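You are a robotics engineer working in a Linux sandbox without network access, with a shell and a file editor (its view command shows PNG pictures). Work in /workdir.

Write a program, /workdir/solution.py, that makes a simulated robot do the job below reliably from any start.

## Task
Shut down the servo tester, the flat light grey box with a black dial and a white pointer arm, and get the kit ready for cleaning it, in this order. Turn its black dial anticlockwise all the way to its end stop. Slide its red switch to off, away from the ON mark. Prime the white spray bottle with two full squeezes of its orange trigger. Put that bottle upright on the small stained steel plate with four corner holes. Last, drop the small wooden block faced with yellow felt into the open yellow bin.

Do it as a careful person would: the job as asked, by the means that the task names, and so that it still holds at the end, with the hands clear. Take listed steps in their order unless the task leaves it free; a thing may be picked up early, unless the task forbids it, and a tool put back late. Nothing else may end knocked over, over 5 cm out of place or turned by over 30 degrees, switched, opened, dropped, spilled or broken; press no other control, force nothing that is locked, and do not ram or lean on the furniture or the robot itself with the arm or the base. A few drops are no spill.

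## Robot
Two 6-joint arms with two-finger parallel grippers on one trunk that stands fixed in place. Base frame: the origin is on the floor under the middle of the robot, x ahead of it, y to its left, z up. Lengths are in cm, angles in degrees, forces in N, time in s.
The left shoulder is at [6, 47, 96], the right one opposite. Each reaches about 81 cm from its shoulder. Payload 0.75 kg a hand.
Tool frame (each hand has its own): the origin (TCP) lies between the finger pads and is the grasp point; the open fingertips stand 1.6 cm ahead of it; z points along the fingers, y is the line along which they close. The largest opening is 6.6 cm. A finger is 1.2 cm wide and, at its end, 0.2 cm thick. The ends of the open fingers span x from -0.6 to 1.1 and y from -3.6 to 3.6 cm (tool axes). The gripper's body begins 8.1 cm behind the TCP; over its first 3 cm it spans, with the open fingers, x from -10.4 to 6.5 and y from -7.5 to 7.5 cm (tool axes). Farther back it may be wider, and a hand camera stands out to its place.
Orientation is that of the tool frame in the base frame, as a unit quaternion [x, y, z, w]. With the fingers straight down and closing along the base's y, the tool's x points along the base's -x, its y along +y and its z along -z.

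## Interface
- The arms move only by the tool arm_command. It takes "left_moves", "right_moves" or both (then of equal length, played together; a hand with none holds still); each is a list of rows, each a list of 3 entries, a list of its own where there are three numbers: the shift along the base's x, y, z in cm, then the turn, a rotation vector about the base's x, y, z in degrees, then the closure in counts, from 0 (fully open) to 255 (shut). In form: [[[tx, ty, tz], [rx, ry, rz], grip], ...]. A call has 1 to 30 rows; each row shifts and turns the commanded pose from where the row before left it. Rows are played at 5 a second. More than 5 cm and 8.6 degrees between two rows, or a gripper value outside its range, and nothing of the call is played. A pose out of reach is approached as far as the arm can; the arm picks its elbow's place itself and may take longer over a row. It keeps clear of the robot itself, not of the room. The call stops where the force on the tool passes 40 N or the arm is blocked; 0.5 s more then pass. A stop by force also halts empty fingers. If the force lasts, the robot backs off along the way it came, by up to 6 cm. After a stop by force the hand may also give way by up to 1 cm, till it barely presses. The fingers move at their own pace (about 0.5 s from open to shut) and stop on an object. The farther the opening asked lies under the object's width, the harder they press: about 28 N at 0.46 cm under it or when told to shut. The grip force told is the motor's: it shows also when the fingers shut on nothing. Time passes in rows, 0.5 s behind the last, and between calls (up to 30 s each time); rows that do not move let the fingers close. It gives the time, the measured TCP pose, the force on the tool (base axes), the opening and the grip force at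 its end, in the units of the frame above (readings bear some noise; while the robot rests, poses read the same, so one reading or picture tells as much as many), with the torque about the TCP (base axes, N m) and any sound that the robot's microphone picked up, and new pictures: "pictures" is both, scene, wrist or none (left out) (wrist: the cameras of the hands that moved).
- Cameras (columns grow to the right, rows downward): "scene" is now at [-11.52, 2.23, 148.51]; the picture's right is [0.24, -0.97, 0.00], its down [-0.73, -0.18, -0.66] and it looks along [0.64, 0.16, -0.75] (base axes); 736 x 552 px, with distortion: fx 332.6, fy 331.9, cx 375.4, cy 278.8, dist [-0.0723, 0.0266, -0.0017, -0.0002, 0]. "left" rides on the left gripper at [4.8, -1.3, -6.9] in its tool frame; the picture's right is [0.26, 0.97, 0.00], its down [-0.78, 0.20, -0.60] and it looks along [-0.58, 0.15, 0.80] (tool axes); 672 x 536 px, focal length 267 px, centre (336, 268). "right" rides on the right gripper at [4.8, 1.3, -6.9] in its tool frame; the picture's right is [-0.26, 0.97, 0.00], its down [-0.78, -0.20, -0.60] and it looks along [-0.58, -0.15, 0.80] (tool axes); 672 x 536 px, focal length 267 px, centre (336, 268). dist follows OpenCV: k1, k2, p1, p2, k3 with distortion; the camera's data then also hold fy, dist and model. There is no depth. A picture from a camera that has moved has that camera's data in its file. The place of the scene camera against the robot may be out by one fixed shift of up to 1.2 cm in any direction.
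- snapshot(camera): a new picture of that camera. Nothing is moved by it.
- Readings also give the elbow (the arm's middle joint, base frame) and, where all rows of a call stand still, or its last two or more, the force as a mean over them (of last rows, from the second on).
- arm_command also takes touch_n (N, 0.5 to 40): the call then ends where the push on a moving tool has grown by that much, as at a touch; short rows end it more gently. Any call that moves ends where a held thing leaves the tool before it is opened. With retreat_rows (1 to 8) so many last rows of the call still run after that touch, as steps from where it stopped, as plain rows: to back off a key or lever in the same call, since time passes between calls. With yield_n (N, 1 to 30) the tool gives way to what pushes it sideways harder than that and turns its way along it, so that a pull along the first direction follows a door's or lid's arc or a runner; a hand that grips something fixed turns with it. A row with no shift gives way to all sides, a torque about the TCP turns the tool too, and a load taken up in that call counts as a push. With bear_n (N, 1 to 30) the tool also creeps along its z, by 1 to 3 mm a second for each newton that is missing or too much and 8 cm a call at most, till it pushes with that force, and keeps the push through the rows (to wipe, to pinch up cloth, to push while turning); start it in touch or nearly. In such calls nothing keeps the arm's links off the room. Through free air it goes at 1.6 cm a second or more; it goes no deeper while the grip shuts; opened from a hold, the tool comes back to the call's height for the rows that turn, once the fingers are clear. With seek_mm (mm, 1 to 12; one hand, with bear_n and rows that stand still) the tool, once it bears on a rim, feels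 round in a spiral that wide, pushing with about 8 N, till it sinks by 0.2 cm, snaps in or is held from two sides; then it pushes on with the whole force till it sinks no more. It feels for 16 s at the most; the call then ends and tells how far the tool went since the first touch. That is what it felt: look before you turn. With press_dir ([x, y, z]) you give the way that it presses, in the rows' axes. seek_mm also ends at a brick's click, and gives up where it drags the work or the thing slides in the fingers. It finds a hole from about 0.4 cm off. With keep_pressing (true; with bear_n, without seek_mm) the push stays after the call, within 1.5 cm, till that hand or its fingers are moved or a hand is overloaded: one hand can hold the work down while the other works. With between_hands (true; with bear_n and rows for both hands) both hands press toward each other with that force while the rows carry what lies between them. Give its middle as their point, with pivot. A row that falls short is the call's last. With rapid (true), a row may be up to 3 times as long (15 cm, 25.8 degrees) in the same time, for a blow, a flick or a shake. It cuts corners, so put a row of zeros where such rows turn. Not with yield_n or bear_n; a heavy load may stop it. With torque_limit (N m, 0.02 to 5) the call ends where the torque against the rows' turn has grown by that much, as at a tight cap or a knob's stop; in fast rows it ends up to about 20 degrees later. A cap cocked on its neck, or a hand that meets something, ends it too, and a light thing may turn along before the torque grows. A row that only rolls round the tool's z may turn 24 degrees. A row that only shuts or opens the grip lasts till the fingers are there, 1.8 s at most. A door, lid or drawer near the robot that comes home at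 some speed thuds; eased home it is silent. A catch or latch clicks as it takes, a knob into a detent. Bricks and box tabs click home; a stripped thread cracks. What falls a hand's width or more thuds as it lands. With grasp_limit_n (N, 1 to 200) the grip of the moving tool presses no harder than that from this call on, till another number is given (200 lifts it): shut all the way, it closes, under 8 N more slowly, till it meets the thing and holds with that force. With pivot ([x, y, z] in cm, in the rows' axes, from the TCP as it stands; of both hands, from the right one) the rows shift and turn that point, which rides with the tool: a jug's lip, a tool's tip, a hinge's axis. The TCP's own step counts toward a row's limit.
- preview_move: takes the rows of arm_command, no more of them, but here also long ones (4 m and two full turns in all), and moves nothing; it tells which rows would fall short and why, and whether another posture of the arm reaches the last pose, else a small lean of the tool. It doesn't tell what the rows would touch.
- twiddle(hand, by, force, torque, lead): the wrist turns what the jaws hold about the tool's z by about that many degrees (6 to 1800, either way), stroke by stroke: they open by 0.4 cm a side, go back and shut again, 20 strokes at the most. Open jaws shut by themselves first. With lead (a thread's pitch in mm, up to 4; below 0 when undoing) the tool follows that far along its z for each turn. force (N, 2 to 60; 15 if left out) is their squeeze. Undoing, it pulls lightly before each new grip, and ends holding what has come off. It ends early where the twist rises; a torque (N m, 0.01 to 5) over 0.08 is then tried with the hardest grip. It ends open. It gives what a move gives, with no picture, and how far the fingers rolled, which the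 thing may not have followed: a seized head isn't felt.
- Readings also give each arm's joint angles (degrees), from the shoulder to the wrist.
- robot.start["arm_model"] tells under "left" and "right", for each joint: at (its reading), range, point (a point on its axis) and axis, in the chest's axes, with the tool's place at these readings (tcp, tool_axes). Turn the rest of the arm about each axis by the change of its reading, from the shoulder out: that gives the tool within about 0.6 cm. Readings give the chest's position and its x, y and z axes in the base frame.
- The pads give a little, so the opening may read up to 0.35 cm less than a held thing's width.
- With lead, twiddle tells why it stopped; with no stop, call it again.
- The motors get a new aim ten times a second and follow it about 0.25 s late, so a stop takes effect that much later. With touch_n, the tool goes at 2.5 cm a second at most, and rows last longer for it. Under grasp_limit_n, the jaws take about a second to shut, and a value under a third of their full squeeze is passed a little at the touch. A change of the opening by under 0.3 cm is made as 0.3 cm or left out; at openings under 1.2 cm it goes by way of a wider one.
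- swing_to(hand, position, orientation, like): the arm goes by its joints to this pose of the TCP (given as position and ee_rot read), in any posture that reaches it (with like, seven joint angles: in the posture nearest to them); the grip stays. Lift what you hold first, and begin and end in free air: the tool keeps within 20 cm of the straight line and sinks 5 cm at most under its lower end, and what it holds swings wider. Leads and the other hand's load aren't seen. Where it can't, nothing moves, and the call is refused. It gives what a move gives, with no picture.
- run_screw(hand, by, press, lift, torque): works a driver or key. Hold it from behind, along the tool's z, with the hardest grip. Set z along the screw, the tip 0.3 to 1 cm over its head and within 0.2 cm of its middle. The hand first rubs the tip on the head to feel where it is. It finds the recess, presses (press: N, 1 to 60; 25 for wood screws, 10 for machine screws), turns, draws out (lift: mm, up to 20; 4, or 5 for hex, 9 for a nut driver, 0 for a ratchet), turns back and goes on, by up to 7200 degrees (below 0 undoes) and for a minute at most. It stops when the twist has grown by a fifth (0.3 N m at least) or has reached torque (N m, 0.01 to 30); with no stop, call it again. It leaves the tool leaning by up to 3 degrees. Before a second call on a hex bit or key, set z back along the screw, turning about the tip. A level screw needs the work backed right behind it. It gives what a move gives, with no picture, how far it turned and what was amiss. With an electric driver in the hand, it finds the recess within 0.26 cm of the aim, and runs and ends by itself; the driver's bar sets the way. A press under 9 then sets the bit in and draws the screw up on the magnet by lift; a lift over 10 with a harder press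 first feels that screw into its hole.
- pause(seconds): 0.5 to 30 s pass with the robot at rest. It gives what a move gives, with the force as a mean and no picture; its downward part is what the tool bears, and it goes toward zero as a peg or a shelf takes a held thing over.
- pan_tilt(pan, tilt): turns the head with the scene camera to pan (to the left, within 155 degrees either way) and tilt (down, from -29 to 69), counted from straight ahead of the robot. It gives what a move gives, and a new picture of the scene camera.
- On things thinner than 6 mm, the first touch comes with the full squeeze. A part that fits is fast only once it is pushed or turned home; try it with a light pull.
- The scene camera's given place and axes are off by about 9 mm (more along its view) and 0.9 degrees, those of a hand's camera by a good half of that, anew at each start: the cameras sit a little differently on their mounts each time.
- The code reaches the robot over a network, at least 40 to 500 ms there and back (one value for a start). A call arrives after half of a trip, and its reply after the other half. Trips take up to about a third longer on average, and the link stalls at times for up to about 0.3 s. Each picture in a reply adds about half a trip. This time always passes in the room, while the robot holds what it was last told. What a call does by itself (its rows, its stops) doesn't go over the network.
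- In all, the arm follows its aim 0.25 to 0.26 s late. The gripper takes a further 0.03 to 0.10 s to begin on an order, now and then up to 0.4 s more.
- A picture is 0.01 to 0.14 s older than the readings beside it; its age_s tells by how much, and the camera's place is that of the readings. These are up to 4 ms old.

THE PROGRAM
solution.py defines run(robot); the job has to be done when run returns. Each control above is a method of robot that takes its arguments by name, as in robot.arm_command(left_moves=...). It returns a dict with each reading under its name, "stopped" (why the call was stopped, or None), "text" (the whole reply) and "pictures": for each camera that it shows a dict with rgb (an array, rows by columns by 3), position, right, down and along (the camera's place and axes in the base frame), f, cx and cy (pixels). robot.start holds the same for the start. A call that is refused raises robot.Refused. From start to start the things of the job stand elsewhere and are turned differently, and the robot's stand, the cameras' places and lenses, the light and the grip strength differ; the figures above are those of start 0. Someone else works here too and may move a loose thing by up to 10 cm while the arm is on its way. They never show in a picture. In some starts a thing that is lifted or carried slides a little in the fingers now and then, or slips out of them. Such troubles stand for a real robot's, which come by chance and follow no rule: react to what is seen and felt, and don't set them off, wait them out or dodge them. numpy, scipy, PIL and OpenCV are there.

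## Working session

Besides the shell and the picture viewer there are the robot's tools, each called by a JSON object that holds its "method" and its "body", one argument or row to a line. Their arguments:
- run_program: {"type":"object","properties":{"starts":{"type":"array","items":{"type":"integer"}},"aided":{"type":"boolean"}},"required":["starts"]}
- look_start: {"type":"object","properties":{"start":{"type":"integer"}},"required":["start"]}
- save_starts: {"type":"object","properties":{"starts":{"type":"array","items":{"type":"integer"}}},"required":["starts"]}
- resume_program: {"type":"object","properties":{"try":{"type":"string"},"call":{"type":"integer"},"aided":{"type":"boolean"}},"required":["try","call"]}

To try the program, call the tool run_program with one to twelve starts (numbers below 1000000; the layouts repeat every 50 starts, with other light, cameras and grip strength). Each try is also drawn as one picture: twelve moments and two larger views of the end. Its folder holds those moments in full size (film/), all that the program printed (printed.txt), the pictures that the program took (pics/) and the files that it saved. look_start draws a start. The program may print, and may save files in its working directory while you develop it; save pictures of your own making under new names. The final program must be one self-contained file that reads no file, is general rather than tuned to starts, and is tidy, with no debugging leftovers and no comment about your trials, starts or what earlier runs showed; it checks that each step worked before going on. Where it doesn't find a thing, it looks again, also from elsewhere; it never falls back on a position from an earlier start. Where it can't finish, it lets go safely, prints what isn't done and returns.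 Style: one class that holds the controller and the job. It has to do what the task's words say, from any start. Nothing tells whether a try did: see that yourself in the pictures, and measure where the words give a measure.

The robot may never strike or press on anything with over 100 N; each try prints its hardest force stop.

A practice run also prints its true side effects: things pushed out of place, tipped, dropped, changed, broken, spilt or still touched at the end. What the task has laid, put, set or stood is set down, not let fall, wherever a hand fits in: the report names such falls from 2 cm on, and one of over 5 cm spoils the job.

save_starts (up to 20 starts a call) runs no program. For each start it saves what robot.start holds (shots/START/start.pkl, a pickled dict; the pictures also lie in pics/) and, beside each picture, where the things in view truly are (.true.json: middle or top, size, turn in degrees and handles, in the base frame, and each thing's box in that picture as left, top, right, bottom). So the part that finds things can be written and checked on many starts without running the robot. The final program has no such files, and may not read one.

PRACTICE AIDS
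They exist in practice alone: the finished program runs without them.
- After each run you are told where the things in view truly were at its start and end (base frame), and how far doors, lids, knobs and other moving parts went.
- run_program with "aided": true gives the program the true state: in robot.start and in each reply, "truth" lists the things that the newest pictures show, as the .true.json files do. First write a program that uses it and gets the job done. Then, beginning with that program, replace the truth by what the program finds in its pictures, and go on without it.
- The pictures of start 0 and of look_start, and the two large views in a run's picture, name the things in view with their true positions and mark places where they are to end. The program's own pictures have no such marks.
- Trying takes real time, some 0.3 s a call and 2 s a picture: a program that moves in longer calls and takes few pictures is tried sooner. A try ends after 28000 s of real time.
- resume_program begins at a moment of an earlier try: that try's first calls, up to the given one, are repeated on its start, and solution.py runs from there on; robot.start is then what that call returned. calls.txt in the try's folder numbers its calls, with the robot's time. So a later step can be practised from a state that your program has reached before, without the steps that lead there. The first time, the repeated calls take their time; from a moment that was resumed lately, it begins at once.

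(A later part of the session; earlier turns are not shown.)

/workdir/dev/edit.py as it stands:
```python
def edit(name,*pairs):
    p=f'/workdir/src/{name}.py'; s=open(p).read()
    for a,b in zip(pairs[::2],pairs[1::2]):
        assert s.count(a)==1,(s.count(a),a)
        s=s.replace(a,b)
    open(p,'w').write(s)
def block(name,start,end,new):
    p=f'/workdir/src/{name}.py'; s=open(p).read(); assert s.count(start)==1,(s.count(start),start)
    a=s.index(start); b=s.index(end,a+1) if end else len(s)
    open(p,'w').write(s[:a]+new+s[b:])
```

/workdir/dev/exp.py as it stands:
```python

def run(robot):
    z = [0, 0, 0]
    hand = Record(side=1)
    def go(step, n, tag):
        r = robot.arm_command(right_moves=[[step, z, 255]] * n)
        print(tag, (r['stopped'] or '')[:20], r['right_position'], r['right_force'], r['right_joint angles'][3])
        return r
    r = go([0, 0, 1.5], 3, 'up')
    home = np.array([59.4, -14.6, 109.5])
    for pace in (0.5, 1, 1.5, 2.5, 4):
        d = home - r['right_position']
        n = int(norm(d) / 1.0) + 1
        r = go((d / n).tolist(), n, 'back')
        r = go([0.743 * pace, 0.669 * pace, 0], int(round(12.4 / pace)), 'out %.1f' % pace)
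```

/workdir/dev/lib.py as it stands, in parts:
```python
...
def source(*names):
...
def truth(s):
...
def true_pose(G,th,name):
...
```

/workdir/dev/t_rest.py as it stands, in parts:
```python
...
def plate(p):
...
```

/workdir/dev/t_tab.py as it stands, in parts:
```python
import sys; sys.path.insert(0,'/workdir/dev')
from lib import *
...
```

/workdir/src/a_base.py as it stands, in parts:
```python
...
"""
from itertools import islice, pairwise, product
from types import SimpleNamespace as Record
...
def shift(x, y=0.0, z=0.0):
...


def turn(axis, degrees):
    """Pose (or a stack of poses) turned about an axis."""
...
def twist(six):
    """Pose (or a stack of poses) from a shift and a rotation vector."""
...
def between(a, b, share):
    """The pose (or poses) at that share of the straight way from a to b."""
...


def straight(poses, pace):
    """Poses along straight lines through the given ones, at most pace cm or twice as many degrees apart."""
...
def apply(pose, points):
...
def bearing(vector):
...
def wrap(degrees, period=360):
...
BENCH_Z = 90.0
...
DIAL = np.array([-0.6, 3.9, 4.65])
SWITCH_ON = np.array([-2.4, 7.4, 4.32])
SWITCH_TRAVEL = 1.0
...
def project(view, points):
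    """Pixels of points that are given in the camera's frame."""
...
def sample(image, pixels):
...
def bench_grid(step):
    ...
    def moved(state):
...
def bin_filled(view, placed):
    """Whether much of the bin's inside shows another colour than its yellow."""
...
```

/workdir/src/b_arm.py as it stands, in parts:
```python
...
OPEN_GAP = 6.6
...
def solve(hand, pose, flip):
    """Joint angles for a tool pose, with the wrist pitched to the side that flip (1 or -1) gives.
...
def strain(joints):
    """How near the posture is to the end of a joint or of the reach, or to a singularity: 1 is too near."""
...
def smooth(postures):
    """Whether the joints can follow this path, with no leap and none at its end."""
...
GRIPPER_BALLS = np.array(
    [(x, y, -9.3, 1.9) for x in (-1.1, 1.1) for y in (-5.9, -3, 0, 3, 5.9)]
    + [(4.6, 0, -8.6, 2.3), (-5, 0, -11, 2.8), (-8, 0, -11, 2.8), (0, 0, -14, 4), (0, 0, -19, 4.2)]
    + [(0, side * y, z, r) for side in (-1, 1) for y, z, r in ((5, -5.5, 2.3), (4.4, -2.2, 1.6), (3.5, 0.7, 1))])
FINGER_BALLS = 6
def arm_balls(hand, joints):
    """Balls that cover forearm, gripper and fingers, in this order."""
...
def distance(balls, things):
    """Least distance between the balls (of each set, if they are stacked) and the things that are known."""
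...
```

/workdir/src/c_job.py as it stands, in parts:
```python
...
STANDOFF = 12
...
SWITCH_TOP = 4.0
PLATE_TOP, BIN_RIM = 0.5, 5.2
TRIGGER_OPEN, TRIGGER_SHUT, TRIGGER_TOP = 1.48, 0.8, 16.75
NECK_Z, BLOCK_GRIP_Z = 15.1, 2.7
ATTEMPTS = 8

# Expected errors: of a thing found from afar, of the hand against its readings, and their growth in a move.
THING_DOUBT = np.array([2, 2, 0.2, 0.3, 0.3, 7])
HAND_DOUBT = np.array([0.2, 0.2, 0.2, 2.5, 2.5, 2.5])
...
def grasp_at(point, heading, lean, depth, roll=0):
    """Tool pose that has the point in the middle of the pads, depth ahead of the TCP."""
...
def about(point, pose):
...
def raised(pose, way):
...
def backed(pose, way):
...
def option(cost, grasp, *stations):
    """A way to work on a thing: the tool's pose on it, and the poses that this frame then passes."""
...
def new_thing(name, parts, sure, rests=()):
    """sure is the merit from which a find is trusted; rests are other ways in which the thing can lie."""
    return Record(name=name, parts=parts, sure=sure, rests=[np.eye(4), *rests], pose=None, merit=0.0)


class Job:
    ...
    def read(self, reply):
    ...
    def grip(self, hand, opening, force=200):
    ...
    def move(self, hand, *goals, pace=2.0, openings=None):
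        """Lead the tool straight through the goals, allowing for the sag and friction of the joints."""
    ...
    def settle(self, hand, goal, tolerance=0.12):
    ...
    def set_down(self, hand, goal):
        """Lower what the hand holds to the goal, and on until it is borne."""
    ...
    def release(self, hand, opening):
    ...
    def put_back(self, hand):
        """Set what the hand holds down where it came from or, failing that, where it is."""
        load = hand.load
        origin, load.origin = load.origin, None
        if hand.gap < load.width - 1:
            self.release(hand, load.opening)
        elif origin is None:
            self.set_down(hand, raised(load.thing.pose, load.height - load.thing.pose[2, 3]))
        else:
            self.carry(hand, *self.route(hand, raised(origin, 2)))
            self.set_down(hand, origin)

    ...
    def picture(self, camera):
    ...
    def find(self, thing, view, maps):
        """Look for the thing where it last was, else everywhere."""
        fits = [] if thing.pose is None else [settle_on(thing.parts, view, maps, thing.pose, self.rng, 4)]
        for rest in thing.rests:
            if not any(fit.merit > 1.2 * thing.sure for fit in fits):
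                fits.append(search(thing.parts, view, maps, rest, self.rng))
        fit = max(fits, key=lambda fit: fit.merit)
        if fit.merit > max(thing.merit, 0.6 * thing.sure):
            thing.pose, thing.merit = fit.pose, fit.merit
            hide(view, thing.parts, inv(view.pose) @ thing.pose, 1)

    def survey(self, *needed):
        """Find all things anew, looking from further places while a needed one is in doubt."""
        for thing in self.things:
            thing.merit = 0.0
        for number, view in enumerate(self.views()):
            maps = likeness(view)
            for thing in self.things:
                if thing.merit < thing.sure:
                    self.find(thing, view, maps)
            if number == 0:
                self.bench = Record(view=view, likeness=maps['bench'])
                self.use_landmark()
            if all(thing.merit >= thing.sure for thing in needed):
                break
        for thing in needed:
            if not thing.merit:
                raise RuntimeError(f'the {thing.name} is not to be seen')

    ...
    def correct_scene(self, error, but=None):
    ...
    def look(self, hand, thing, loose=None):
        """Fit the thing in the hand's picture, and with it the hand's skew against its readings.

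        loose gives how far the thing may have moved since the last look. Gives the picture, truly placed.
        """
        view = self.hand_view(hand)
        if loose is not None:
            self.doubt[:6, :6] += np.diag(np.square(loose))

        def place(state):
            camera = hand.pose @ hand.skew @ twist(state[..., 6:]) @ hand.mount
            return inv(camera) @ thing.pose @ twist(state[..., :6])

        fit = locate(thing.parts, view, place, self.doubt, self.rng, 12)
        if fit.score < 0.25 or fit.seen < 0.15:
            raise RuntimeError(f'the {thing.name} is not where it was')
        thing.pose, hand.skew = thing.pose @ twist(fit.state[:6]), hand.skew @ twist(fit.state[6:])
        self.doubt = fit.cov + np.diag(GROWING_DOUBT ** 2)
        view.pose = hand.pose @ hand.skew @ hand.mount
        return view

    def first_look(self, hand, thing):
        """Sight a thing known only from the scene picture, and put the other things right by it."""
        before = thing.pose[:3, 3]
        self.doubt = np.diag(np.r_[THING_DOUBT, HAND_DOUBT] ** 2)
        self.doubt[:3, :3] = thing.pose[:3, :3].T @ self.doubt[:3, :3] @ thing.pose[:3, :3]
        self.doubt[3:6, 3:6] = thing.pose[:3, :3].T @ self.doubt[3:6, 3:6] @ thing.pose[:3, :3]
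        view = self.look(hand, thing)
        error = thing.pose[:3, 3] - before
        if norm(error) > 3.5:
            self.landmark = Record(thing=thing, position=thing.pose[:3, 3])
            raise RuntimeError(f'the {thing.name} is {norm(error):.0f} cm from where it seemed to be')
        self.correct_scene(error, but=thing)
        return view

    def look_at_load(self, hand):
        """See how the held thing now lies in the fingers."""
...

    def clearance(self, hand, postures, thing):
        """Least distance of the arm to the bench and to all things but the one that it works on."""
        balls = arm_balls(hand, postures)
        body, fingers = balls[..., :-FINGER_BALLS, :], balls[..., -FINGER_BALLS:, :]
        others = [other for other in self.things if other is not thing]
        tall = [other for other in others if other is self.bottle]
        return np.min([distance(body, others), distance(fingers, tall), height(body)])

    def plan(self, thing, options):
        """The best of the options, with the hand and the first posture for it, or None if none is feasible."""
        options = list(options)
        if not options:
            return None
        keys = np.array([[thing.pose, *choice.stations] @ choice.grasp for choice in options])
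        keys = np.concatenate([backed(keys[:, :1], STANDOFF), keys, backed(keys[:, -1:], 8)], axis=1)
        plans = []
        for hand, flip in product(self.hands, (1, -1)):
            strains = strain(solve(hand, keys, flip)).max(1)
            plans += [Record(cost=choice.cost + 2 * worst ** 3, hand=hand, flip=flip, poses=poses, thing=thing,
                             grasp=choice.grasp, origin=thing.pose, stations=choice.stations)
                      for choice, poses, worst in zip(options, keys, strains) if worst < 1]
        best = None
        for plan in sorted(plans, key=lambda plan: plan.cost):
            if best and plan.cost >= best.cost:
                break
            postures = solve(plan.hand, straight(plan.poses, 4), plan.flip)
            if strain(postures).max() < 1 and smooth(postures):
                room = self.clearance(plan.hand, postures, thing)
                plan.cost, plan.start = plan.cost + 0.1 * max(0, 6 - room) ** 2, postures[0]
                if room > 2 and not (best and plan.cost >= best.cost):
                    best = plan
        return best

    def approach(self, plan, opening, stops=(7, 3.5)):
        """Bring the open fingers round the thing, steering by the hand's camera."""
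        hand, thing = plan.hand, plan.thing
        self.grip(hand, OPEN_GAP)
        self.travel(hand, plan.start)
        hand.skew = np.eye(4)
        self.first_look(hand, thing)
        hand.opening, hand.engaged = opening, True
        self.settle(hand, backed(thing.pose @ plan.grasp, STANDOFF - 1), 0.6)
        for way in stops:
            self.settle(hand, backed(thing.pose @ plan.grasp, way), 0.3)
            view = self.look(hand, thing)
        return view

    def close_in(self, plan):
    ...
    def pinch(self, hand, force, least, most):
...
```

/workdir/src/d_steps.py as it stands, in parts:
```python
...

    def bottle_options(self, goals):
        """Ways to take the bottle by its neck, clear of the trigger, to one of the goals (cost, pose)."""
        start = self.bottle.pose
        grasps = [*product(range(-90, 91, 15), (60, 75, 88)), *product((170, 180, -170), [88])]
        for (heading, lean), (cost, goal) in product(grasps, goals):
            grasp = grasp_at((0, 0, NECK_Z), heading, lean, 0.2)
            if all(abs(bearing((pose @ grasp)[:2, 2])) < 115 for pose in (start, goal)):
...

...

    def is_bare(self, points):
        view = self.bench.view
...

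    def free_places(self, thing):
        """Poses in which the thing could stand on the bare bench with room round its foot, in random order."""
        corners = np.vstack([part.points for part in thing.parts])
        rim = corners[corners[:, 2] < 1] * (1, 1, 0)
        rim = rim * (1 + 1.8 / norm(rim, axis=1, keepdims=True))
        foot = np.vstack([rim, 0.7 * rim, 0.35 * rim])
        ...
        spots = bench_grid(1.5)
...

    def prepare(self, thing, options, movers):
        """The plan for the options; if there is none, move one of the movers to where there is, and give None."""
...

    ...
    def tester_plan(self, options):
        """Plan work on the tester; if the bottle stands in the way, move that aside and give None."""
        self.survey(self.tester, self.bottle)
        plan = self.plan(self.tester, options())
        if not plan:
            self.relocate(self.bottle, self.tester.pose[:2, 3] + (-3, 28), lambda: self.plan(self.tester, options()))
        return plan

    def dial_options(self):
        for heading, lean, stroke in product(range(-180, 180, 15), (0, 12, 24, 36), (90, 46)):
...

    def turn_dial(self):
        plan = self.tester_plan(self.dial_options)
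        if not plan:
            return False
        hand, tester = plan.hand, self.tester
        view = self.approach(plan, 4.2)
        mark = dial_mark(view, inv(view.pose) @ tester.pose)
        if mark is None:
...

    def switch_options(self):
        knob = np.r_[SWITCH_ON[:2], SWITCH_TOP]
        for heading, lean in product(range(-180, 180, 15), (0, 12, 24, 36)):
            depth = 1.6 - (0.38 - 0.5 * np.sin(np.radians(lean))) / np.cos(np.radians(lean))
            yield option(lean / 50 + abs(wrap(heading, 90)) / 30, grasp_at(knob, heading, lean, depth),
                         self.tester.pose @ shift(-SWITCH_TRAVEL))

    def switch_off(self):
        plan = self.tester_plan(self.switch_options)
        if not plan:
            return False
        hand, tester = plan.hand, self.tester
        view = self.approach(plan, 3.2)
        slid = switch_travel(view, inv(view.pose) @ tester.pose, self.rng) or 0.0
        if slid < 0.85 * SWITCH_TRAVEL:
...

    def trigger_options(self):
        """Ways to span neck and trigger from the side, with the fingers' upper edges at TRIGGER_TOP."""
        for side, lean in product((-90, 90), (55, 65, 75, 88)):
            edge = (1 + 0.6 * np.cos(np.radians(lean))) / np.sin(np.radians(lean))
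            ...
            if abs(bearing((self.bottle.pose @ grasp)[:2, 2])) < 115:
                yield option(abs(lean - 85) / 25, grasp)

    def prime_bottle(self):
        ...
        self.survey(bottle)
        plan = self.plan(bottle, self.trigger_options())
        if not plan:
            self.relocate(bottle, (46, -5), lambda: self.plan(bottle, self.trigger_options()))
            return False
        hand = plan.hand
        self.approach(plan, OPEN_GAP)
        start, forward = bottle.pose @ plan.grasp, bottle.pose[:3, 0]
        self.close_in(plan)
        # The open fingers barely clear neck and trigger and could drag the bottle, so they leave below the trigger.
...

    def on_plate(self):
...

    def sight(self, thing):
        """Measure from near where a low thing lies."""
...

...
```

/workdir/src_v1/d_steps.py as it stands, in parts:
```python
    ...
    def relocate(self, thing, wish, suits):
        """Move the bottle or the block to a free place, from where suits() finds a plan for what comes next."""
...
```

View /workdir/m.png

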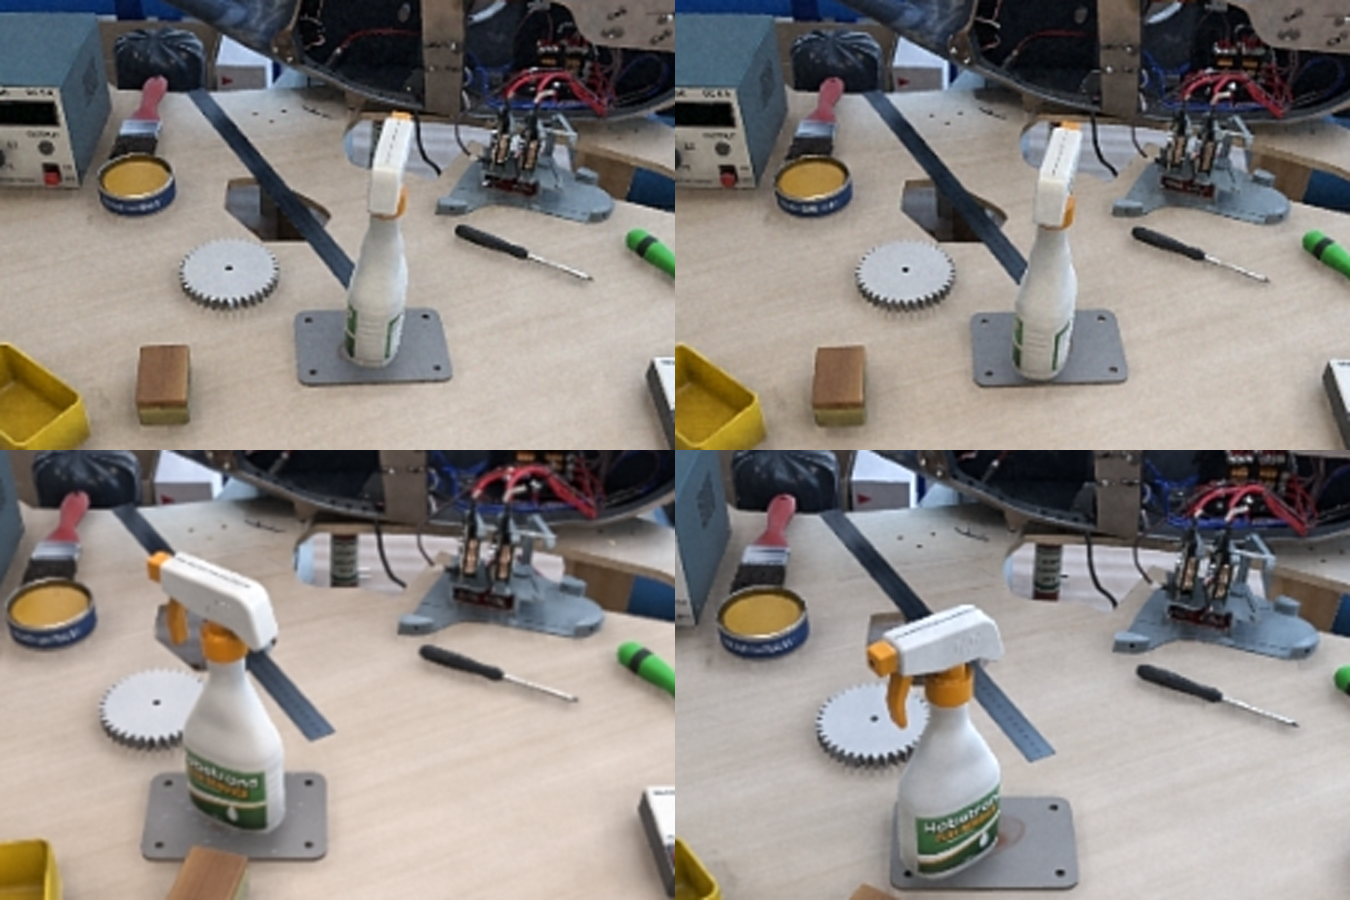

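```bash
cd /workdir && cat > /tmp/e1.py <<'E'
import sys; sys.path.insert(0,'/workdir/dev')
from edit import *
edit('c_job',
"""NECK_Z, BLOCK_GRIP_Z = 15.1, 2.7
ATTEMPTS = 8
""","""NECK_Z, BLOCK_GRIP_Z = 15.1, 2.7
HOVER = 2.5
ATTEMPTS = 8
AWKWARD = 4.5
""",
"""    return Record(name=name, parts=parts, sure=sure, rests=[np.eye(4), *rests], pose=None, merit=0.0)
""","""    return Record(name=name, parts=parts, sure=sure, rests=[np.eye(4), *rests], pose=None, merit=0.0, trust=1.0)


def corners(thing, pose):
    \"\"\"The corners of the thing at a pose (or at each of a stack), as balls of no size.\"\"\"
    return np.insert(apply(pose, np.vstack([part.points for part in thing.parts])), 3, 0, axis=-1)
""",
"""            self.carry(hand, *self.route(hand, raised(origin, 2)))
""","""            self.bring(hand, raised(origin, HOVER))
""",
"""        fit = max(fits, key=lambda fit: fit.merit)
        if fit.merit > max(""","""        fits[0].merit *= thing.trust
        fit = max(fits, key=lambda fit: fit.merit)
        if fit.merit > max(""",
"""        for thing in self.things:
            thing.merit = 0.0
""","""        for thing in self.things:
            thing.trust, thing.merit = 1.5 if thing.merit >= thing.sure else 1.0, 0.0
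""",
"""        if fit.score < 0.25 or fit.seen < 0.15:
            raise RuntimeError(f'the {thing.name} is not where it was')
        thing.pose, hand.skew = thing.pose @ twist(fit.state[:6]), hand.skew @ twist(fit.state[6:])
""","""        if fit.score < 0.25 or fit.seen < 0.15:
            thing.merit = 0.0
            raise RuntimeError(f'the {thing.name} is not where it was')
        error = thing.pose[:3, :3] @ fit.state[:3]
        thing.pose, hand.skew = thing.pose @ twist(fit.state[:6]), hand.skew @ twist(fit.state[6:])
        if norm(error) > 3.5:
            self.landmark = Record(thing=thing, position=thing.pose[:3, 3])
            raise RuntimeError(f'the {thing.name} is {norm(error):.0f} cm from where it seemed to be')
        if loose is None:
            self.correct_scene(error, but=thing)
""",
"""        \"\"\"Sight a thing known only from the scene picture, and put the other things right by it.\"\"\"
        before = thing.pose[:3, 3]
""","""        \"\"\"Look at a thing that is known only from the scene picture.\"\"\"
""",
"""        view = self.look(hand, thing)
        error = thing.pose[:3, 3] - before
        if norm(error) > 3.5:
            self.landmark = Record(thing=thing, position=thing.pose[:3, 3])
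            raise RuntimeError(f'the {thing.name} is {norm(error):.0f} cm from where it seemed to be')
        self.correct_scene(error, but=thing)
        return view
""","""        return self.look(hand, thing)
""",
"""        loose gives how far the thing may have moved since the last look. Gives the picture, truly placed.
""","""        loose gives how far the thing may have been pushed since the last look; without it, the other
        things are put right along with this one. Gives the picture, truly placed.
""")
block('c_job','    def clearance(','    def approach(','''    def clearance(self, hand, postures, thing):
        """Least distance of the arm to the bench and to all things but the one that it works on."""
        balls = arm_balls(hand, postures)
        body, fingers = balls[..., :-FINGER_BALLS, :], balls[..., -FINGER_BALLS:, :]
        others = [other for other in self.things if other is not thing]
        tall = [other for other in others if other is self.bottle]
        return np.min([distance(body, others), distance(fingers, tall), height(body) + 1])

    def plan(self, thing, options):
        """The best of the options, with the hand and the first posture for it, or None if none is feasible."""
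        options = list(options)
        if not options:
            return None
        keys = np.array([[thing.pose, *choice.stations] @ choice.grasp for choice in options])
        keys = np.concatenate([backed(keys[:, :1], STANDOFF), keys, backed(keys[:, -1:], 8)], axis=1)
        fingers = np.insert(apply(keys[:, 1], GRIPPER_BALLS[-FINGER_BALLS:, :3]), 3, GRIPPER_BALLS[-FINGER_BALLS:, 3], 2)
        beside = distance(fingers, [other for other in self.things if other not in (thing, self.plate)])
        costs = [choice.cost for choice in options] + 2 * (1.5 - beside).clip(0) ** 2
        plans = []
        for hand, flip in product(self.hands, (1, -1)):
            strains = strain(solve(hand, keys, flip)).max(1)
            plans += [Record(cost=cost + worst ** 3 + worst ** 10, hand=hand, flip=flip, poses=poses, thing=thing,
                             grasp=choice.grasp, origin=thing.pose, stations=choice.stations, drift=self.drift)
                      for choice, cost, poses, worst in zip(options, costs, keys, strains) if worst < 1.15]
        best = None
        for plan in sorted(plans, key=lambda plan: plan.cost):
            if best and plan.cost >= best.cost:
                break
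            postures = solve(plan.hand, straight(plan.poses, 4), plan.flip)
            worst = strain(postures).max()
            if worst < 1.15 and smooth(postures):
                room = self.clearance(plan.hand, postures, thing)
                plan.cost += 0.1 * max(0, 6 - room) ** 2 + 3 * max(0, 2.5 - room) + 20 * max(0, worst - 1)
                plan.start = postures[0]
                if room > 0.7 and not (best and plan.cost >= best.cost):
                    best = plan
        return best

    def suppose(self, thing, pose, planner):
        """What the planner gives with the thing at another pose."""
        true_pose, thing.pose = thing.pose, pose
        plan = planner()
        thing.pose = true_pose
        return plan

''')
edit('c_job','''        """Bring the open fingers round the thing, steering by the hand's camera."""
        hand, thing = plan.hand, plan.thing
''','''        """Bring the open fingers before the thing, steering by the hand's camera."""
        if not plan:
            raise RuntimeError('no hand gets at it')
        hand, thing = plan.hand, plan.thing
''')
block('d_steps','    def bottle_options(','    def is_bare(','''    def plan_bottle(self, goals):
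        """Take the bottle by its neck, clear of the trigger, to one of the goals (cost, pose)."""
        start, options = self.bottle.pose, []
        grasps = [*product(range(-90, 91, 15), (60, 75, 88)), *product((170, 180, -170), [88])]
        for (heading, lean), (cost, goal) in product(grasps, goals):
            grasp = grasp_at((0, 0, NECK_Z), heading, lean, 0.2)
            if all(abs(bearing((pose @ grasp)[:2, 2])) < 115 for pose in (start, goal)):
                options.append(option(cost + abs(lean - 80) / 40 + (heading / 180) ** 2, grasp,
                                      raised(start, HOVER), raised(goal, HOVER), goal))
        return self.plan(self.bottle, options)

    def plan_block(self, goals):
        """Take the block from above, across its width, to one of the goals (cost, pose)."""
        start = self.block.pose
        return self.plan(self.block, [
            option(cost + lean / 60, grasp_at((0, 0, BLOCK_GRIP_Z + (lean > 50) * 0.3), side, lean, 0.6),
                   raised(start, HOVER), raised(goal, 5), goal)
            for side, lean, (cost, goal) in product((0, 180), (0, 15, 30, 40, 48, 56), goals)])

    def pick_up(self, plan):
        """Grasp the bottle or the block."""
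        opening, least, most = (4.8, 2, 3.3) if plan and plan.thing is self.bottle else (OPEN_GAP, 3.9, 4.9)
        self.approach(plan, opening)
        hand, thing = plan.hand, plan.thing
        self.close_in(plan)
        self.pinch(hand, 200, least, most)
        hand.load = Record(thing=thing, grasp=inv(thing.pose) @ hand.pose @ hand.skew, origin=thing.pose,
                           height=thing.pose[2, 3], opening=opening, width=hand.gap)

    def carry(self, hand, *stations, pace=1.5):
        """Move what the hand holds through the stations, and see that it is still held."""
        load = hand.load
        try:
            self.move(hand, *(station @ load.grasp for station in stations), pace=pace)
        finally:
            load.thing.pose = hand.pose @ hand.skew @ inv(load.grasp)
        if hand.gap < load.width - 1:
            raise RuntimeError(f'the {load.thing.name} has slipped out')

    def lift(self, hand, level):
        """Raise what the hand holds till it truly is that high above where it stood."""
        load = hand.load
        goal = raised(load.thing.pose, load.height + level - load.thing.pose[2, 3])
        for _ in range(3):
            if load.thing.pose[2, 3] < goal[2, 3] - 0.4:
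                self.carry(hand, goal, pace=0.8)

    def bring(self, hand, goal):
        """Carry to the goal. The joints' friction can pass for a stop, so it is tried once more, higher and slower."""
        try:
            self.lift(hand, HOVER)
            self.carry(hand, *self.route(hand, goal))
        except RuntimeError:
            if hand.gap < hand.load.width - 1:
                raise
            self.lift(hand, HOVER + 1.3)
            self.carry(hand, *self.route(hand, raised(goal, 1)), goal, pace=0.7)

    def route(self, hand, goal):
        """Stations that take what the hand holds to the goal, as low as the things on the way allow."""
        thing, start = hand.load.thing, hand.load.thing.pose
        others = [other for other in self.things if other not in (thing, self.plate)]
        way = goal[:3, 3] - start[:3, 3]
        side = np.cross(way, (0, 0, 1)) / max(norm(way[:2]), 1e-3)
        flip, routes = np.sign(hand.joints[4]), []
        for level, aside in product(BENCH_Z + np.array([0, 5.5, 8]), (0, -4, 4, -8, 8, -13, 13)):
            stations = [raised(pose, max(0, level - pose[2, 3]))
                        for pose in (start, shift(aside * side) @ between(start, goal, 0.5), goal)]
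            path = straight([start, *stations, goal], 3)
            postures = solve(hand, path @ hand.load.grasp @ inv(hand.skew), flip)
            if smooth(postures):
                room = min(distance(corners(thing, path), others).min(), self.clearance(hand, postures, thing))
                cost = (level - BENCH_Z) / 3 + abs(aside) / 10 + max(0, 3 - room) ** 2 + strain(postures).max() ** 6
                routes.append((cost, stations))
        if not routes:
            raise RuntimeError('no way to carry it there')
        return [*min(routes, key=lambda route: route[0])[1], goal]

    def transfer(self, plan):
        """Pick the thing up and set it down at the plan's last station."""
        self.pick_up(plan)
        hand, goal = plan.hand, shift(self.drift - plan.drift) @ plan.stations[-1]
        self.bring(hand, raised(goal, HOVER))
        self.look_at_load(hand)
        self.settle(hand, raised(goal, 1.2) @ hand.load.grasp, 0.3)
        self.set_down(hand, goal)

''')
edit('d_steps',"""        corners = np.vstack([part.points for part in thing.parts])
        rim = corners[corners[:, 2] < 1] * (1, 1, 0)
""","""        points = corners(thing, np.eye(4))[:, :3]
        rim = points[points[:, 2] < 1] * (1, 1, 0)
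""")
block('d_steps','    def prepare(','    def turn_dial(','''    def make_room(self, planner, *movers):
        """If the planner's plan is awkward or missing, move one of the movers to where it gets better.

        Tells whether something was moved.
        """
        plan = planner()
        limit = plan.cost if plan else np.inf
        for mover in movers:
            if limit < AWKWARD or mover.merit < mover.sure:
                continue
            plan_move, ways = self.plan_bottle if mover is self.bottle else self.plan_block, []
            for goal in islice(self.free_places(mover), 400):
                first = plan_move([(norm(goal - mover.pose) / 30, goal)])
                second = first and first.cost < limit and self.suppose(mover, goal, planner)
                if second and first.cost + second.cost < limit:
                    ways.append((first.cost + second.cost, first))
                if len(ways) == 12:
                    break
            if ways:
                self.transfer(min(ways, key=lambda way: way[0])[1])
                return True
        return False

    # ------------------------------------------------------------ the steps
    # A step gives True once it has seen its result, and else is run again.

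    def plan_dial(self):
        return self.plan(self.tester, [
            option(lean / 50 + (stroke < 90), grasp_at(DIAL, heading, lean, 0.75),
                   *(self.tester.pose @ about(DIAL, turn('z', share * stroke)) for share in (0.5, 1)))
            for heading, lean, stroke in product(range(-180, 180, 15), (0, 12, 24, 36), (90, 46))])

''')
edit('d_steps',"""        plan = self.tester_plan(self.dial_options)
        if not plan:
            return False
        hand, tester = plan.hand, self.tester
        view = self.approach(plan, 4.2)
""","""        self.survey(self.tester, self.bottle)
        if self.make_room(self.plan_dial, self.bottle):
            return False
        plan = self.plan_dial()
        view = self.approach(plan, 4.2)
        hand, tester = plan.hand, self.tester
""",
"""    def switch_options(self):
        knob = np.r_[SWITCH_ON[:2], SWITCH_TOP]
""","""    def plan_switch(self):
        knob, options = np.r_[SWITCH_ON[:2], SWITCH_TOP], []
""",
"""            yield option(lean / 50 + abs(wrap(heading, 90)) / 30, grasp_at(knob, heading, lean, depth),
                         self.tester.pose @ shift(-SWITCH_TRAVEL))
""","""            options.append(option(lean / 50 + abs(wrap(heading, 90)) / 30, grasp_at(knob, heading, lean, depth),
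                                  self.tester.pose @ shift(-SWITCH_TRAVEL)))
        return self.plan(self.tester, options)
""",
"""        plan = self.tester_plan(self.switch_options)
        if not plan:
            return False
        hand, tester = plan.hand, self.tester
        view = self.approach(plan, 3.2)
""","""        self.survey(self.tester, self.bottle)
        if self.make_room(self.plan_switch, self.bottle):
            return False
        plan = self.plan_switch()
        view = self.approach(plan, 3.2)
        hand, tester = plan.hand, self.tester
""",
'''    def trigger_options(self):
        """Ways to span neck and trigger from the side, with the fingers' upper edges at TRIGGER_TOP."""
''','''    def plan_trigger(self):
        """Span neck and trigger from the side, with the fingers' upper edges at TRIGGER_TOP."""
        options = []
''',
"""                yield option(abs(lean - 85) / 25, grasp)
""","""                options.append(option(abs(lean - 85) / 25, grasp))
        return self.plan(self.bottle, options)
""",
"""        plan = self.plan(bottle, self.trigger_options())
        if not plan:
            self.relocate(bottle, (46, -5), lambda: self.plan(bottle, self.trigger_options()))
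            return False
        hand = plan.hand
        self.approach(plan, OPEN_GAP)
        start, forward = bottle.pose @ plan.grasp, bottle.pose[:3, 0]
""","""        if self.make_room(self.plan_trigger, bottle):
            return False
        plan = self.plan_trigger()
        self.approach(plan, OPEN_GAP)
        hand, start, forward = plan.hand, bottle.pose @ plan.grasp, bottle.pose[:3, 0]
""")
block('d_steps','    def sight(','def run(robot)','''    def plan_placing(self):
        centre, own, goals = self.plate.pose[:3, 3], bearing(self.bottle.pose[:2, 0]), []
        for change in range(-120, 121, 20):
            across = abs(wrap(own + change - bearing(self.plate.pose[:2, 0]), 180))
            goal = shift(centre[0], centre[1], BENCH_Z + PLATE_TOP) @ turn('z', own + change)
            if distance(corners(self.bottle, goal), [self.block]) > 0.5:
                goals.append((abs(change) / 150 + across / 150, goal))
        return self.plan_bottle(goals)

    def place_bottle(self):
        bottle, block = self.bottle, self.block
        self.survey(bottle, self.plate)
        if self.on_plate():
            return True
        if self.make_room(self.plan_placing, bottle, block):
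            return False
        plan = self.plan_placing()
        # On the plate the bottle may bar the way to the block; then the block is moved aside first.
        if not (plan and self.bin.merit
                and self.make_room(lambda: self.suppose(bottle, plan.stations[-1], self.plan_drop), block)):
            self.transfer(plan)
        return False

    def plan_drop(self):
        """Hold the block with its lowest edge just inside the bin, tipped if that eases the arm."""
        goals = []
        for side, skew, tip, pitch in product((0, 180), (0, -10, 10), (0, -14, 14, -28, 28), (0, -20, 20)):
            pose = turn('z', side + skew) @ about((0, 0, 1.85), turn('y', pitch) @ turn('x', tip))
            level = BIN_RIM + 1.3 - BLOCK_GRIP_Z + 2.7 * abs(np.sin(np.radians(tip)))
            goals.append(((abs(skew) + abs(tip) + abs(pitch)) / 20, self.bin.pose @ raised(pose, level)))
        return self.plan_block(goals)

    def drop_block(self):
        block, box = self.block, self.bin
        self.survey(block, box, self.bottle)
        if self.make_room(self.plan_drop, block):
            return False
        plan = self.plan_drop()
        in_bin = plan and inv(box.pose) @ plan.stations[-1]
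        self.pick_up(plan)
        hand = plan.hand
        self.bring(hand, raised(box.pose @ in_bin, 5))
        self.look_at_load(hand)
        self.first_look(hand, box)
        self.settle(hand, raised(box.pose @ in_bin, 2.5) @ hand.load.grasp, 0.25)
        self.look(hand, box)
        self.settle(hand, box.pose @ in_bin @ hand.load.grasp, 0.25)
        self.release(hand, 5.8)
        self.move(hand, raised(hand.pose @ hand.skew, 4))
        self.grip(hand, OPEN_GAP)
        block.pose, block.merit = None, 0.0
        view = self.look(hand, box, (0.5, 0.5, 0, 0, 0, 4))
        return bin_filled(view, inv(view.pose) @ box.pose)


''')
E
python /tmp/e1.py && cat > dev/t_plan.py <<'E'
import sys; sys.path.insert(0,'/workdir/dev')
from lib import *
exec(source('a_base','b_arm','c_job')+'\n'+source('d_steps'))
G=globals()
class Off(Job):
    def __init__(s,n,seed):
        st=pickle.load(open(f'shots/{n}/start.pkl','rb'))
        s.calibrate=lambda *a:None
        super().__init__(Record(start=st)); th=truth(n); s.rng=np.random.default_rng(seed)
        for t in s.things: t.pose=true_pose(G,th,t.name); t.merit=1
        s.seed=seed; s.out=[]
    def jog(s,t):
        for _ in range(100 if s.seed else 0):
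            old=t.pose; t.pose=shift(*s.rng.uniform(-7,7,2))@old@turn('z',s.rng.uniform(-20,20))
            c=np.insert(apply(t.pose,np.vstack([p.points for p in t.parts])),3,1,axis=1)
            if t.pose[0,3]>s.tester.pose[0,3]-9 and distance(c,[o for o in s.things if o is not t])>0: break
            t.pose=old
    def is_bare(s,p):
        t=s.tester.pose[:3,3]
        return (p[...,0]>t[0]-13)&(p[...,0]<t[0]+11)&(p[...,1]>t[1])&(p[...,1]<t[1]+78)
    def transfer(s,plan):
        a=plan.thing.pose[:2,3]; plan.thing.pose=plan.stations[-1]
        s.out.append('{%s %s %.1f %.0f,%.0f>%.0f,%.0f}'%(plan.thing.name,plan.hand.name[0],plan.cost,*a,*plan.thing.pose[:2,3]))
    def go(s):
        for name,planner,movers in (('dial',s.plan_dial,[s.bottle]),('sw',s.plan_switch,[s.bottle]),('trig',s.plan_trigger,[s.bottle]),
             ('plate',s.plan_placing,[s.bottle,s.block]),('bin',s.plan_drop,[s.block])):
            if name=='trig': s.jog(s.bottle)
            if name=='bin': s.jog(s.block)
            s.make_room(planner,*movers); p=planner()
            if not p: s.out.append(name+' FAIL'); continue
            if name=='plate':
                if s.make_room(lambda:s.suppose(s.bottle,p.stations[-1],s.plan_drop),s.block): p=planner()
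                s.bottle.pose=p.stations[-1]
            s.out.append('%s %s %.1f'%(name,p.hand.name[0],p.cost))
        return ' '.join(s.out)
if __name__=='__main__':
    seed=int(sys.argv[1])
    for n in [int(a) for a in sys.argv[2:]] or range(30):
        t=time.time(); print(n,Off(n,seed*100+n if seed else 0).go(),'%.0fs'%(time.time()-t),flush=True)
E
OMP_NUM_THREADS=1 python dev/t_plan.py 0
```

```text
0 dial r 0.2 sw r 0.2 trig l 0.1 plate l 0.7 bin l 0.1 0s
1 dial r 0.9 sw r 1.7 trig r 0.2 plate r 0.6 bin l 0.2 1s
2 dial r 0.8 sw r 0.9 trig r 0.2 {block r 1.1 46,1>45,-2} plate r 0.4 bin l 1.8 6s
3 dial r 0.0 sw r 0.2 trig l 0.1 plate r 0.4 bin l 1.0 1s
4 dial r 0.0 sw r 0.0 trig r 0.2 plate r 0.6 bin l 1.0 1s
5 dial r 2.5 {bottle r 0.8 62,-14>66,-8} sw r 0.7 trig r 0.1 {bottle r 0.9 66,-8>56,-8} plate l 0.8 bin FAIL 18s
6 dial r 0.4 sw r 0.3 trig r 0.1 plate l 0.8 bin l 0.7 0s
7 dial r 0.0 sw r 0.0 trig r 0.2 plate r 0.7 bin l 0.6 0s
8 dial r 0.0 sw r 0.0 trig r 0.1 plate r 0.2 bin l 1.1 1s
9 dial r 0.7 sw r 0.5 trig r 0.4 {block l 1.5 51,21>51,25} plate l 1.0 bin l 1.4 22s
10 dial r 0.7 sw r 0.5 trig l 0.1 plate l 0.6 bin l 1.5 1s
11 dial r 0.0 sw r 0.0 trig r 0.3 plate r 0.8 bin l 2.8 1s
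12 dial r 0.7 sw r 1.3 trig r 0.1 plate r 0.2 bin l 1.4 1s
13 dial r 1.7 sw r 1.4 trig l 0.1 plate l 0.6 bin l 4.3 2s
14 dial r 0.0 sw r 0.0 trig r 0.1 plate r 0.7 bin l 1.4 1s
15 dial r 2.0 sw r 4.5 trig r 0.1 plate r 0.9 bin l 1.3 1s
16 dial r 1.7 sw r 1.0 trig r 0.4 {bottle r 0.3 56,-13>51,-11} plate l 0.5 {block r 1.6 48,1>48,-0} bin l 1.5 14s
17 dial r 0.7 sw r 0.5 trig l 0.1 plate l 0.5 bin l 0.5 0s
18 dial r 0.7 sw r 0.6 trig r 0.2 plate l 0.9 bin l 1.4 1s
19 dial r 0.5 sw r 0.5 trig l 0.1 plate l 0.5 bin l 0.1 0s
20 dial r 0.2 sw r 0.7 trig r 0.1 plate l 0.3 bin l 1.0 1s
21 dial r 0.0 sw r 0.0 trig r 0.4 plate r 0.5 bin l 0.2 1s
22 dial r 0.7 sw r 0.5 {bottle r 1.7 61,-1>52,-2} trig r 0.1 plate l 1.6 bin l 3.0 2s
23 dial r 0.8 sw r 0.5 trig r 0.2 {bottle r 1.0 65,-12>56,-6} plate l 1.8 bin l 1.5 3s
24 dial r 0.8 sw r 0.5 trig r 0.2 {bottle r 1.1 69,-11>56,-10} {block l 10.0 55,0>60,18} plate l 1.4 bin l 1.2 15s
25 dial r 0.7 sw r 0.5 trig l 0.1 plate l 0.7 bin l 1.0 1s
26 dial r 0.5 sw r 0.6 trig l 0.3 plate l 0.8 bin l 1.0 1s
27 dial r 0.0 sw r 0.0 trig r 0.3 plate r 0.9 bin l 1.3 1s
28 dial r 0.2 sw r 0.2 trig r 0.3 plate r 1.9 bin l 1.8 1s
29 dial r 2.0 sw r 1.3 trig r 0.4 plate r 3.3 bin l 1.4 1s
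```

```bash
cd /workdir && cat > /tmp/e2.py <<'E'
import sys; sys.path.insert(0,'/workdir/dev')
from edit import *
block('d_steps','    def is_bare(','    # ------------------------------------------------------------ the steps','''    # ------------------------------------------------------------ making room

    def is_bare(self, points):
        view = self.bench.view
        return sample(self.bench.likeness, project(view, apply(inv(view.pose), points))) > 0.1

    def is_free(self, thing, pose, margin):
        """Whether the thing could stand there on the bare bench, with a margin round its foot."""
        points = corners(thing, np.eye(4))[:, :3]
        rim = points[points[:, 2] < 1] * (1, 1, 0)
        rim = rim * (1 + margin / norm(rim, axis=1, keepdims=True))
        foot = apply(pose, np.vstack([rim, 0.7 * rim, 0.35 * rim]))
        bare = self.is_bare(foot) | (norm(foot - thing.pose[:3, 3], axis=1) < 5.5)
        others = [other for other in self.things if other is not thing]
        return bare.mean() > 0.98 and distance(np.insert(foot, 3, 0.5, axis=1), others) > 0

    def removals(self, thing):
        """Ways to carry the thing to some free place: plan, what carries it out, and the pose that it gives."""
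        planner = self.plan_bottle if thing is self.bottle else self.plan_block
        spots = bench_grid(1.5)
        away = norm(spots - thing.pose[:3, 3], axis=1)
        spots = spots[(away < 28) & (self.is_bare(spots) | (away < 3))]
        goals = (shift(self.rng.choice(spots)) @ turn('z', bearing(thing.pose[:2, 0]) + change)
                 for change in self.rng.uniform(-100, 100, 3000))
        for goal in islice((goal for goal in goals if self.is_free(thing, goal, 1.8)), 400):
            yield planner([(norm(goal - thing.pose) / 30, goal)]), self.transfer, goal

    def pokes(self):
        """Ways to turn the block lengthwise to a hand by pushing one end round, given like the removals."""
        start = self.block.pose
        for end, face, askew in product((1, -1), (1, -1), range(45, 106, 15)):
            heading = face * (askew if end > 0 else 180 - askew)
            turns = about((-2 * end, 0, 0), turn('z', end * face * np.linspace(-20, askew - 20, 6)))
            tips = apply(turns, (2.4 * end, -2.45 * face, 2))[:, 0]
            stations = [start @ shift(tip - tips[0]) for tip in tips[1:]]
            if self.is_free(self.block, start @ turns[-1], 0.5):
                options = [option(0.5 + lean / 60, grasp_at(tips[0], heading, lean, 1.6), *stations)
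                           for lean in (20, 35, 48, 56)]
                yield self.plan(self.block, options), self.poke, start @ turns[-1]

    def poke(self, plan):
        self.approach(plan, OPEN_GAP, stops=[7])
        self.grip(plan.hand, 0)
        self.close_in(plan)
        frame = self.block.pose @ inv(plan.origin)
        self.move(plan.hand, *(frame @ station @ plan.grasp for station in plan.stations), pace=0.6)
        self.block.merit = 0.0

    def make_room(self, planner, *movers):
        """If the planner's plan is awkward or missing, move one of the movers so that it gets better.

        Tells whether something was moved.
        """
        plan = planner()
        limit = plan.cost if plan else np.inf
        for mover in movers:
            if limit < AWKWARD or mover.merit < mover.sure:
                continue
            ways = []
            for first, action, pose in chain(self.pokes() if mover is self.block else [], self.removals(mover)):
                second = first and first.cost < limit and self.suppose(mover, pose, planner)
                if second and first.cost + second.cost < limit:
                    ways.append((first.cost + second.cost, first, action))
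                if len(ways) == 14:
                    break
            if ways:
                _, first, action = min(ways, key=lambda way: way[0])
                action(first)
                return True
        return False

''')
edit('a_base','from itertools import islice, pairwise, product','from itertools import chain, islice, pairwise, product')
s=open('/workdir/dev/t_plan.py').read()
s=s.replace("    def go(s):","""    def pokes(s):
        for p,a,pose in super().pokes():
            if p: p.result=pose
            yield p,a,pose
    def poke(s,plan):
        s.out.append('{poke %s %.1f y%.0f>%.0f}'%(plan.hand.name[0],plan.cost,bearing(s.block.pose[:2,0]),bearing(plan.result[:2,0]))); s.block.pose=plan.result
    def go(s):""")
open('/workdir/dev/t_plan.py','w').write(s)
E
python /tmp/e2.py; export OMP_NUM_THREADS=1; python dev/t_plan.py 0 2 5 9 16 24 13 15 22; (python dev/t_plan.py 1 > /tmp/p1.txt & python dev/t_plan.py 2 > /tmp/p2.txt; wait); grep -h "FAIL\| [5-9]\.[0-9] \| [1-9][0-9]\.[0-9] " /tmp/p1.txt /tmp/p2.txt
```

```text
2 dial r 0.8 sw r 0.9 trig r 0.2 {block l 2.1 46,1>46,14} plate r 0.4 bin l 0.7 7s
5 dial r 2.5 {bottle r 0.6 62,-14>62,-6} sw r 0.7 trig r 0.2 plate l 3.7 {poke l 1.6 y55>-15} bin l 9.8 21s
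9 dial r 0.7 sw r 0.5 trig r 0.4 {block l 1.5 51,21>50,26} plate l 1.0 bin l 1.3 21s
16 dial r 1.7 sw r 1.0 trig r 0.4 {bottle r 0.4 56,-13>56,-5} {poke l 1.7 y-135>140} plate l 0.4 bin l 1.5 6s
24 dial r 0.8 sw r 0.5 trig r 0.2 {bottle r 1.1 69,-11>56,-11} {poke l 1.6 y89>114} plate l 1.5 bin l 7.5 18s
13 dial r 1.7 sw r 1.4 trig l 0.1 plate l 0.6 bin l 4.3 3s
15 dial r 2.0 sw r 4.5 trig r 0.1 plate r 0.9 bin l 1.3 1s
22 dial r 0.7 sw r 0.5 {bottle r 1.7 61,-1>52,-4} trig l 0.2 plate l 0.6 bin l 1.3 1s
5 dial r 2.5 {bottle r 0.8 62,-14>62,-10} sw r 1.0 {bottle r 0.3 58,-8>58,-11} trig r 0.2 {bottle r 0.4 58,-11>56,-8} {poke l 1.7 y55>-15} plate l 1.2 bin FAIL 11s
9 dial r 0.7 sw r 0.5 {bottle r 0.3 56,-2>56,-0} trig l 0.2 plate l 0.6 bin l 5.3 4s
24 dial r 0.8 sw r 0.5 trig FAIL plate FAIL bin l 1.7 13s
5 dial r 2.5 {bottle r 0.7 62,-14>68,-12} sw r 0.7 trig r 1.0 {bottle r 4.9 72,-9>56,-8} {poke l 2.1 y55>-15} plate l 0.9 {poke l 2.8 y-18>-43} bin l 10.5 24s
22 dial r 0.7 sw r 0.5 {bottle r 1.7 61,-0>56,-2} trig l 0.2 plate l 0.6 bin l 6.6 5s
23 dial r 0.8 sw r 0.5 trig r 5.6 plate FAIL bin l 1.6 11s
24 dial r 0.8 sw r 0.5 trig r 0.2 {bottle r 1.0 70,-14>57,-10} {poke l 1.7 y89>114} plate l 1.5 bin l 8.9 17s
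```

```bash
cd /workdir && cat > /tmp/e3.py <<'E'
import sys; sys.path.insert(0,'/workdir/dev')
from edit import *
block('d_steps','    def plan_block(','    def pick_up(','''    def plan_block(self, goals):
        """Take the block from above, across its width, to one of the goals (cost, pose)."""
        start, options = self.block.pose, []
        grasps = [(lean / 60, grasp_at((0, 0, BLOCK_GRIP_Z + (lean > 50) * 0.3), side, lean, 0.6))
                  for side, lean in product((0, 180), (0, 15, 30, 40, 48, 56))]
        for (cost, goal), detour in product(goals, (0, 8)):
            stations = raised(start, HOVER), shift(-detour, 0, 4) @ between(start, goal, 0.4), raised(goal, 5), goal
            options += [option(cost + effort + detour / 20, grasp, *stations) for effort, grasp in grasps]
        return self.plan(self.block, options)

''')
E
python /tmp/e3.py; export OMP_NUM_THREADS=1; python dev/t_plan.py 0 2 5 9 16 24 13 15 22;  python dev/t_plan.py 1 5 9;  python dev/t_plan.py 2 5 22 24
```

```text
2 dial r 0.8 sw r 0.9 trig r 0.2 {block l 2.1 46,1>46,14} plate r 0.4 bin l 0.7 9s
5 dial r 2.5 {bottle r 0.6 62,-14>62,-6} sw r 0.7 trig r 0.2 plate l 3.7 {poke l 1.6 y55>-30} bin l 3.5 23s
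9 dial r 0.7 sw r 0.5 trig r 0.4 {block l 1.5 51,21>51,25} plate l 1.0 bin l 1.3 31s
16 dial r 1.7 sw r 1.0 trig r 0.4 {bottle r 0.4 56,-13>56,-5} {poke l 1.7 y-135>140} plate l 0.4 bin l 1.5 7s
24 dial r 0.8 sw r 0.5 trig r 0.2 {bottle r 1.1 69,-11>56,-11} {poke l 1.6 y89>114} plate l 1.5 bin l 7.5 21s
13 dial r 1.7 sw r 1.4 trig l 0.1 plate l 0.6 bin l 1.7 1s
15 dial r 2.0 sw r 4.5 trig r 0.1 plate r 0.9 bin l 1.1 1s
22 dial r 0.7 sw r 0.5 {bottle r 1.7 61,-1>52,-4} trig l 0.2 plate l 0.6 bin l 1.3 1s
5 dial r 2.5 {bottle r 0.8 62,-14>62,-10} sw r 1.0 {bottle r 0.3 58,-8>58,-11} trig r 0.2 {bottle r 0.4 58,-11>56,-8} {poke l 1.6 y55>-30} plate l 1.2 bin FAIL 13s
9 dial r 0.7 sw r 0.5 {bottle r 0.3 56,-2>56,-0} trig l 0.2 plate l 0.6 bin l 5.4 6s
5 dial r 2.5 {bottle r 0.7 62,-14>68,-12} sw r 0.7 trig r 1.0 {bottle r 4.9 72,-9>56,-8} {poke l 1.9 y55>-30} plate l 0.9 bin l 4.0 12s
22 dial r 0.7 sw r 0.5 {bottle r 1.7 61,-0>56,-2} trig l 0.2 plate l 0.6 bin l 6.6 9s
24 dial r 0.8 sw r 0.5 trig r 0.2 {bottle r 1.0 70,-14>57,-10} {poke l 1.7 y89>114} plate l 1.5 bin l 4.1 16s
```

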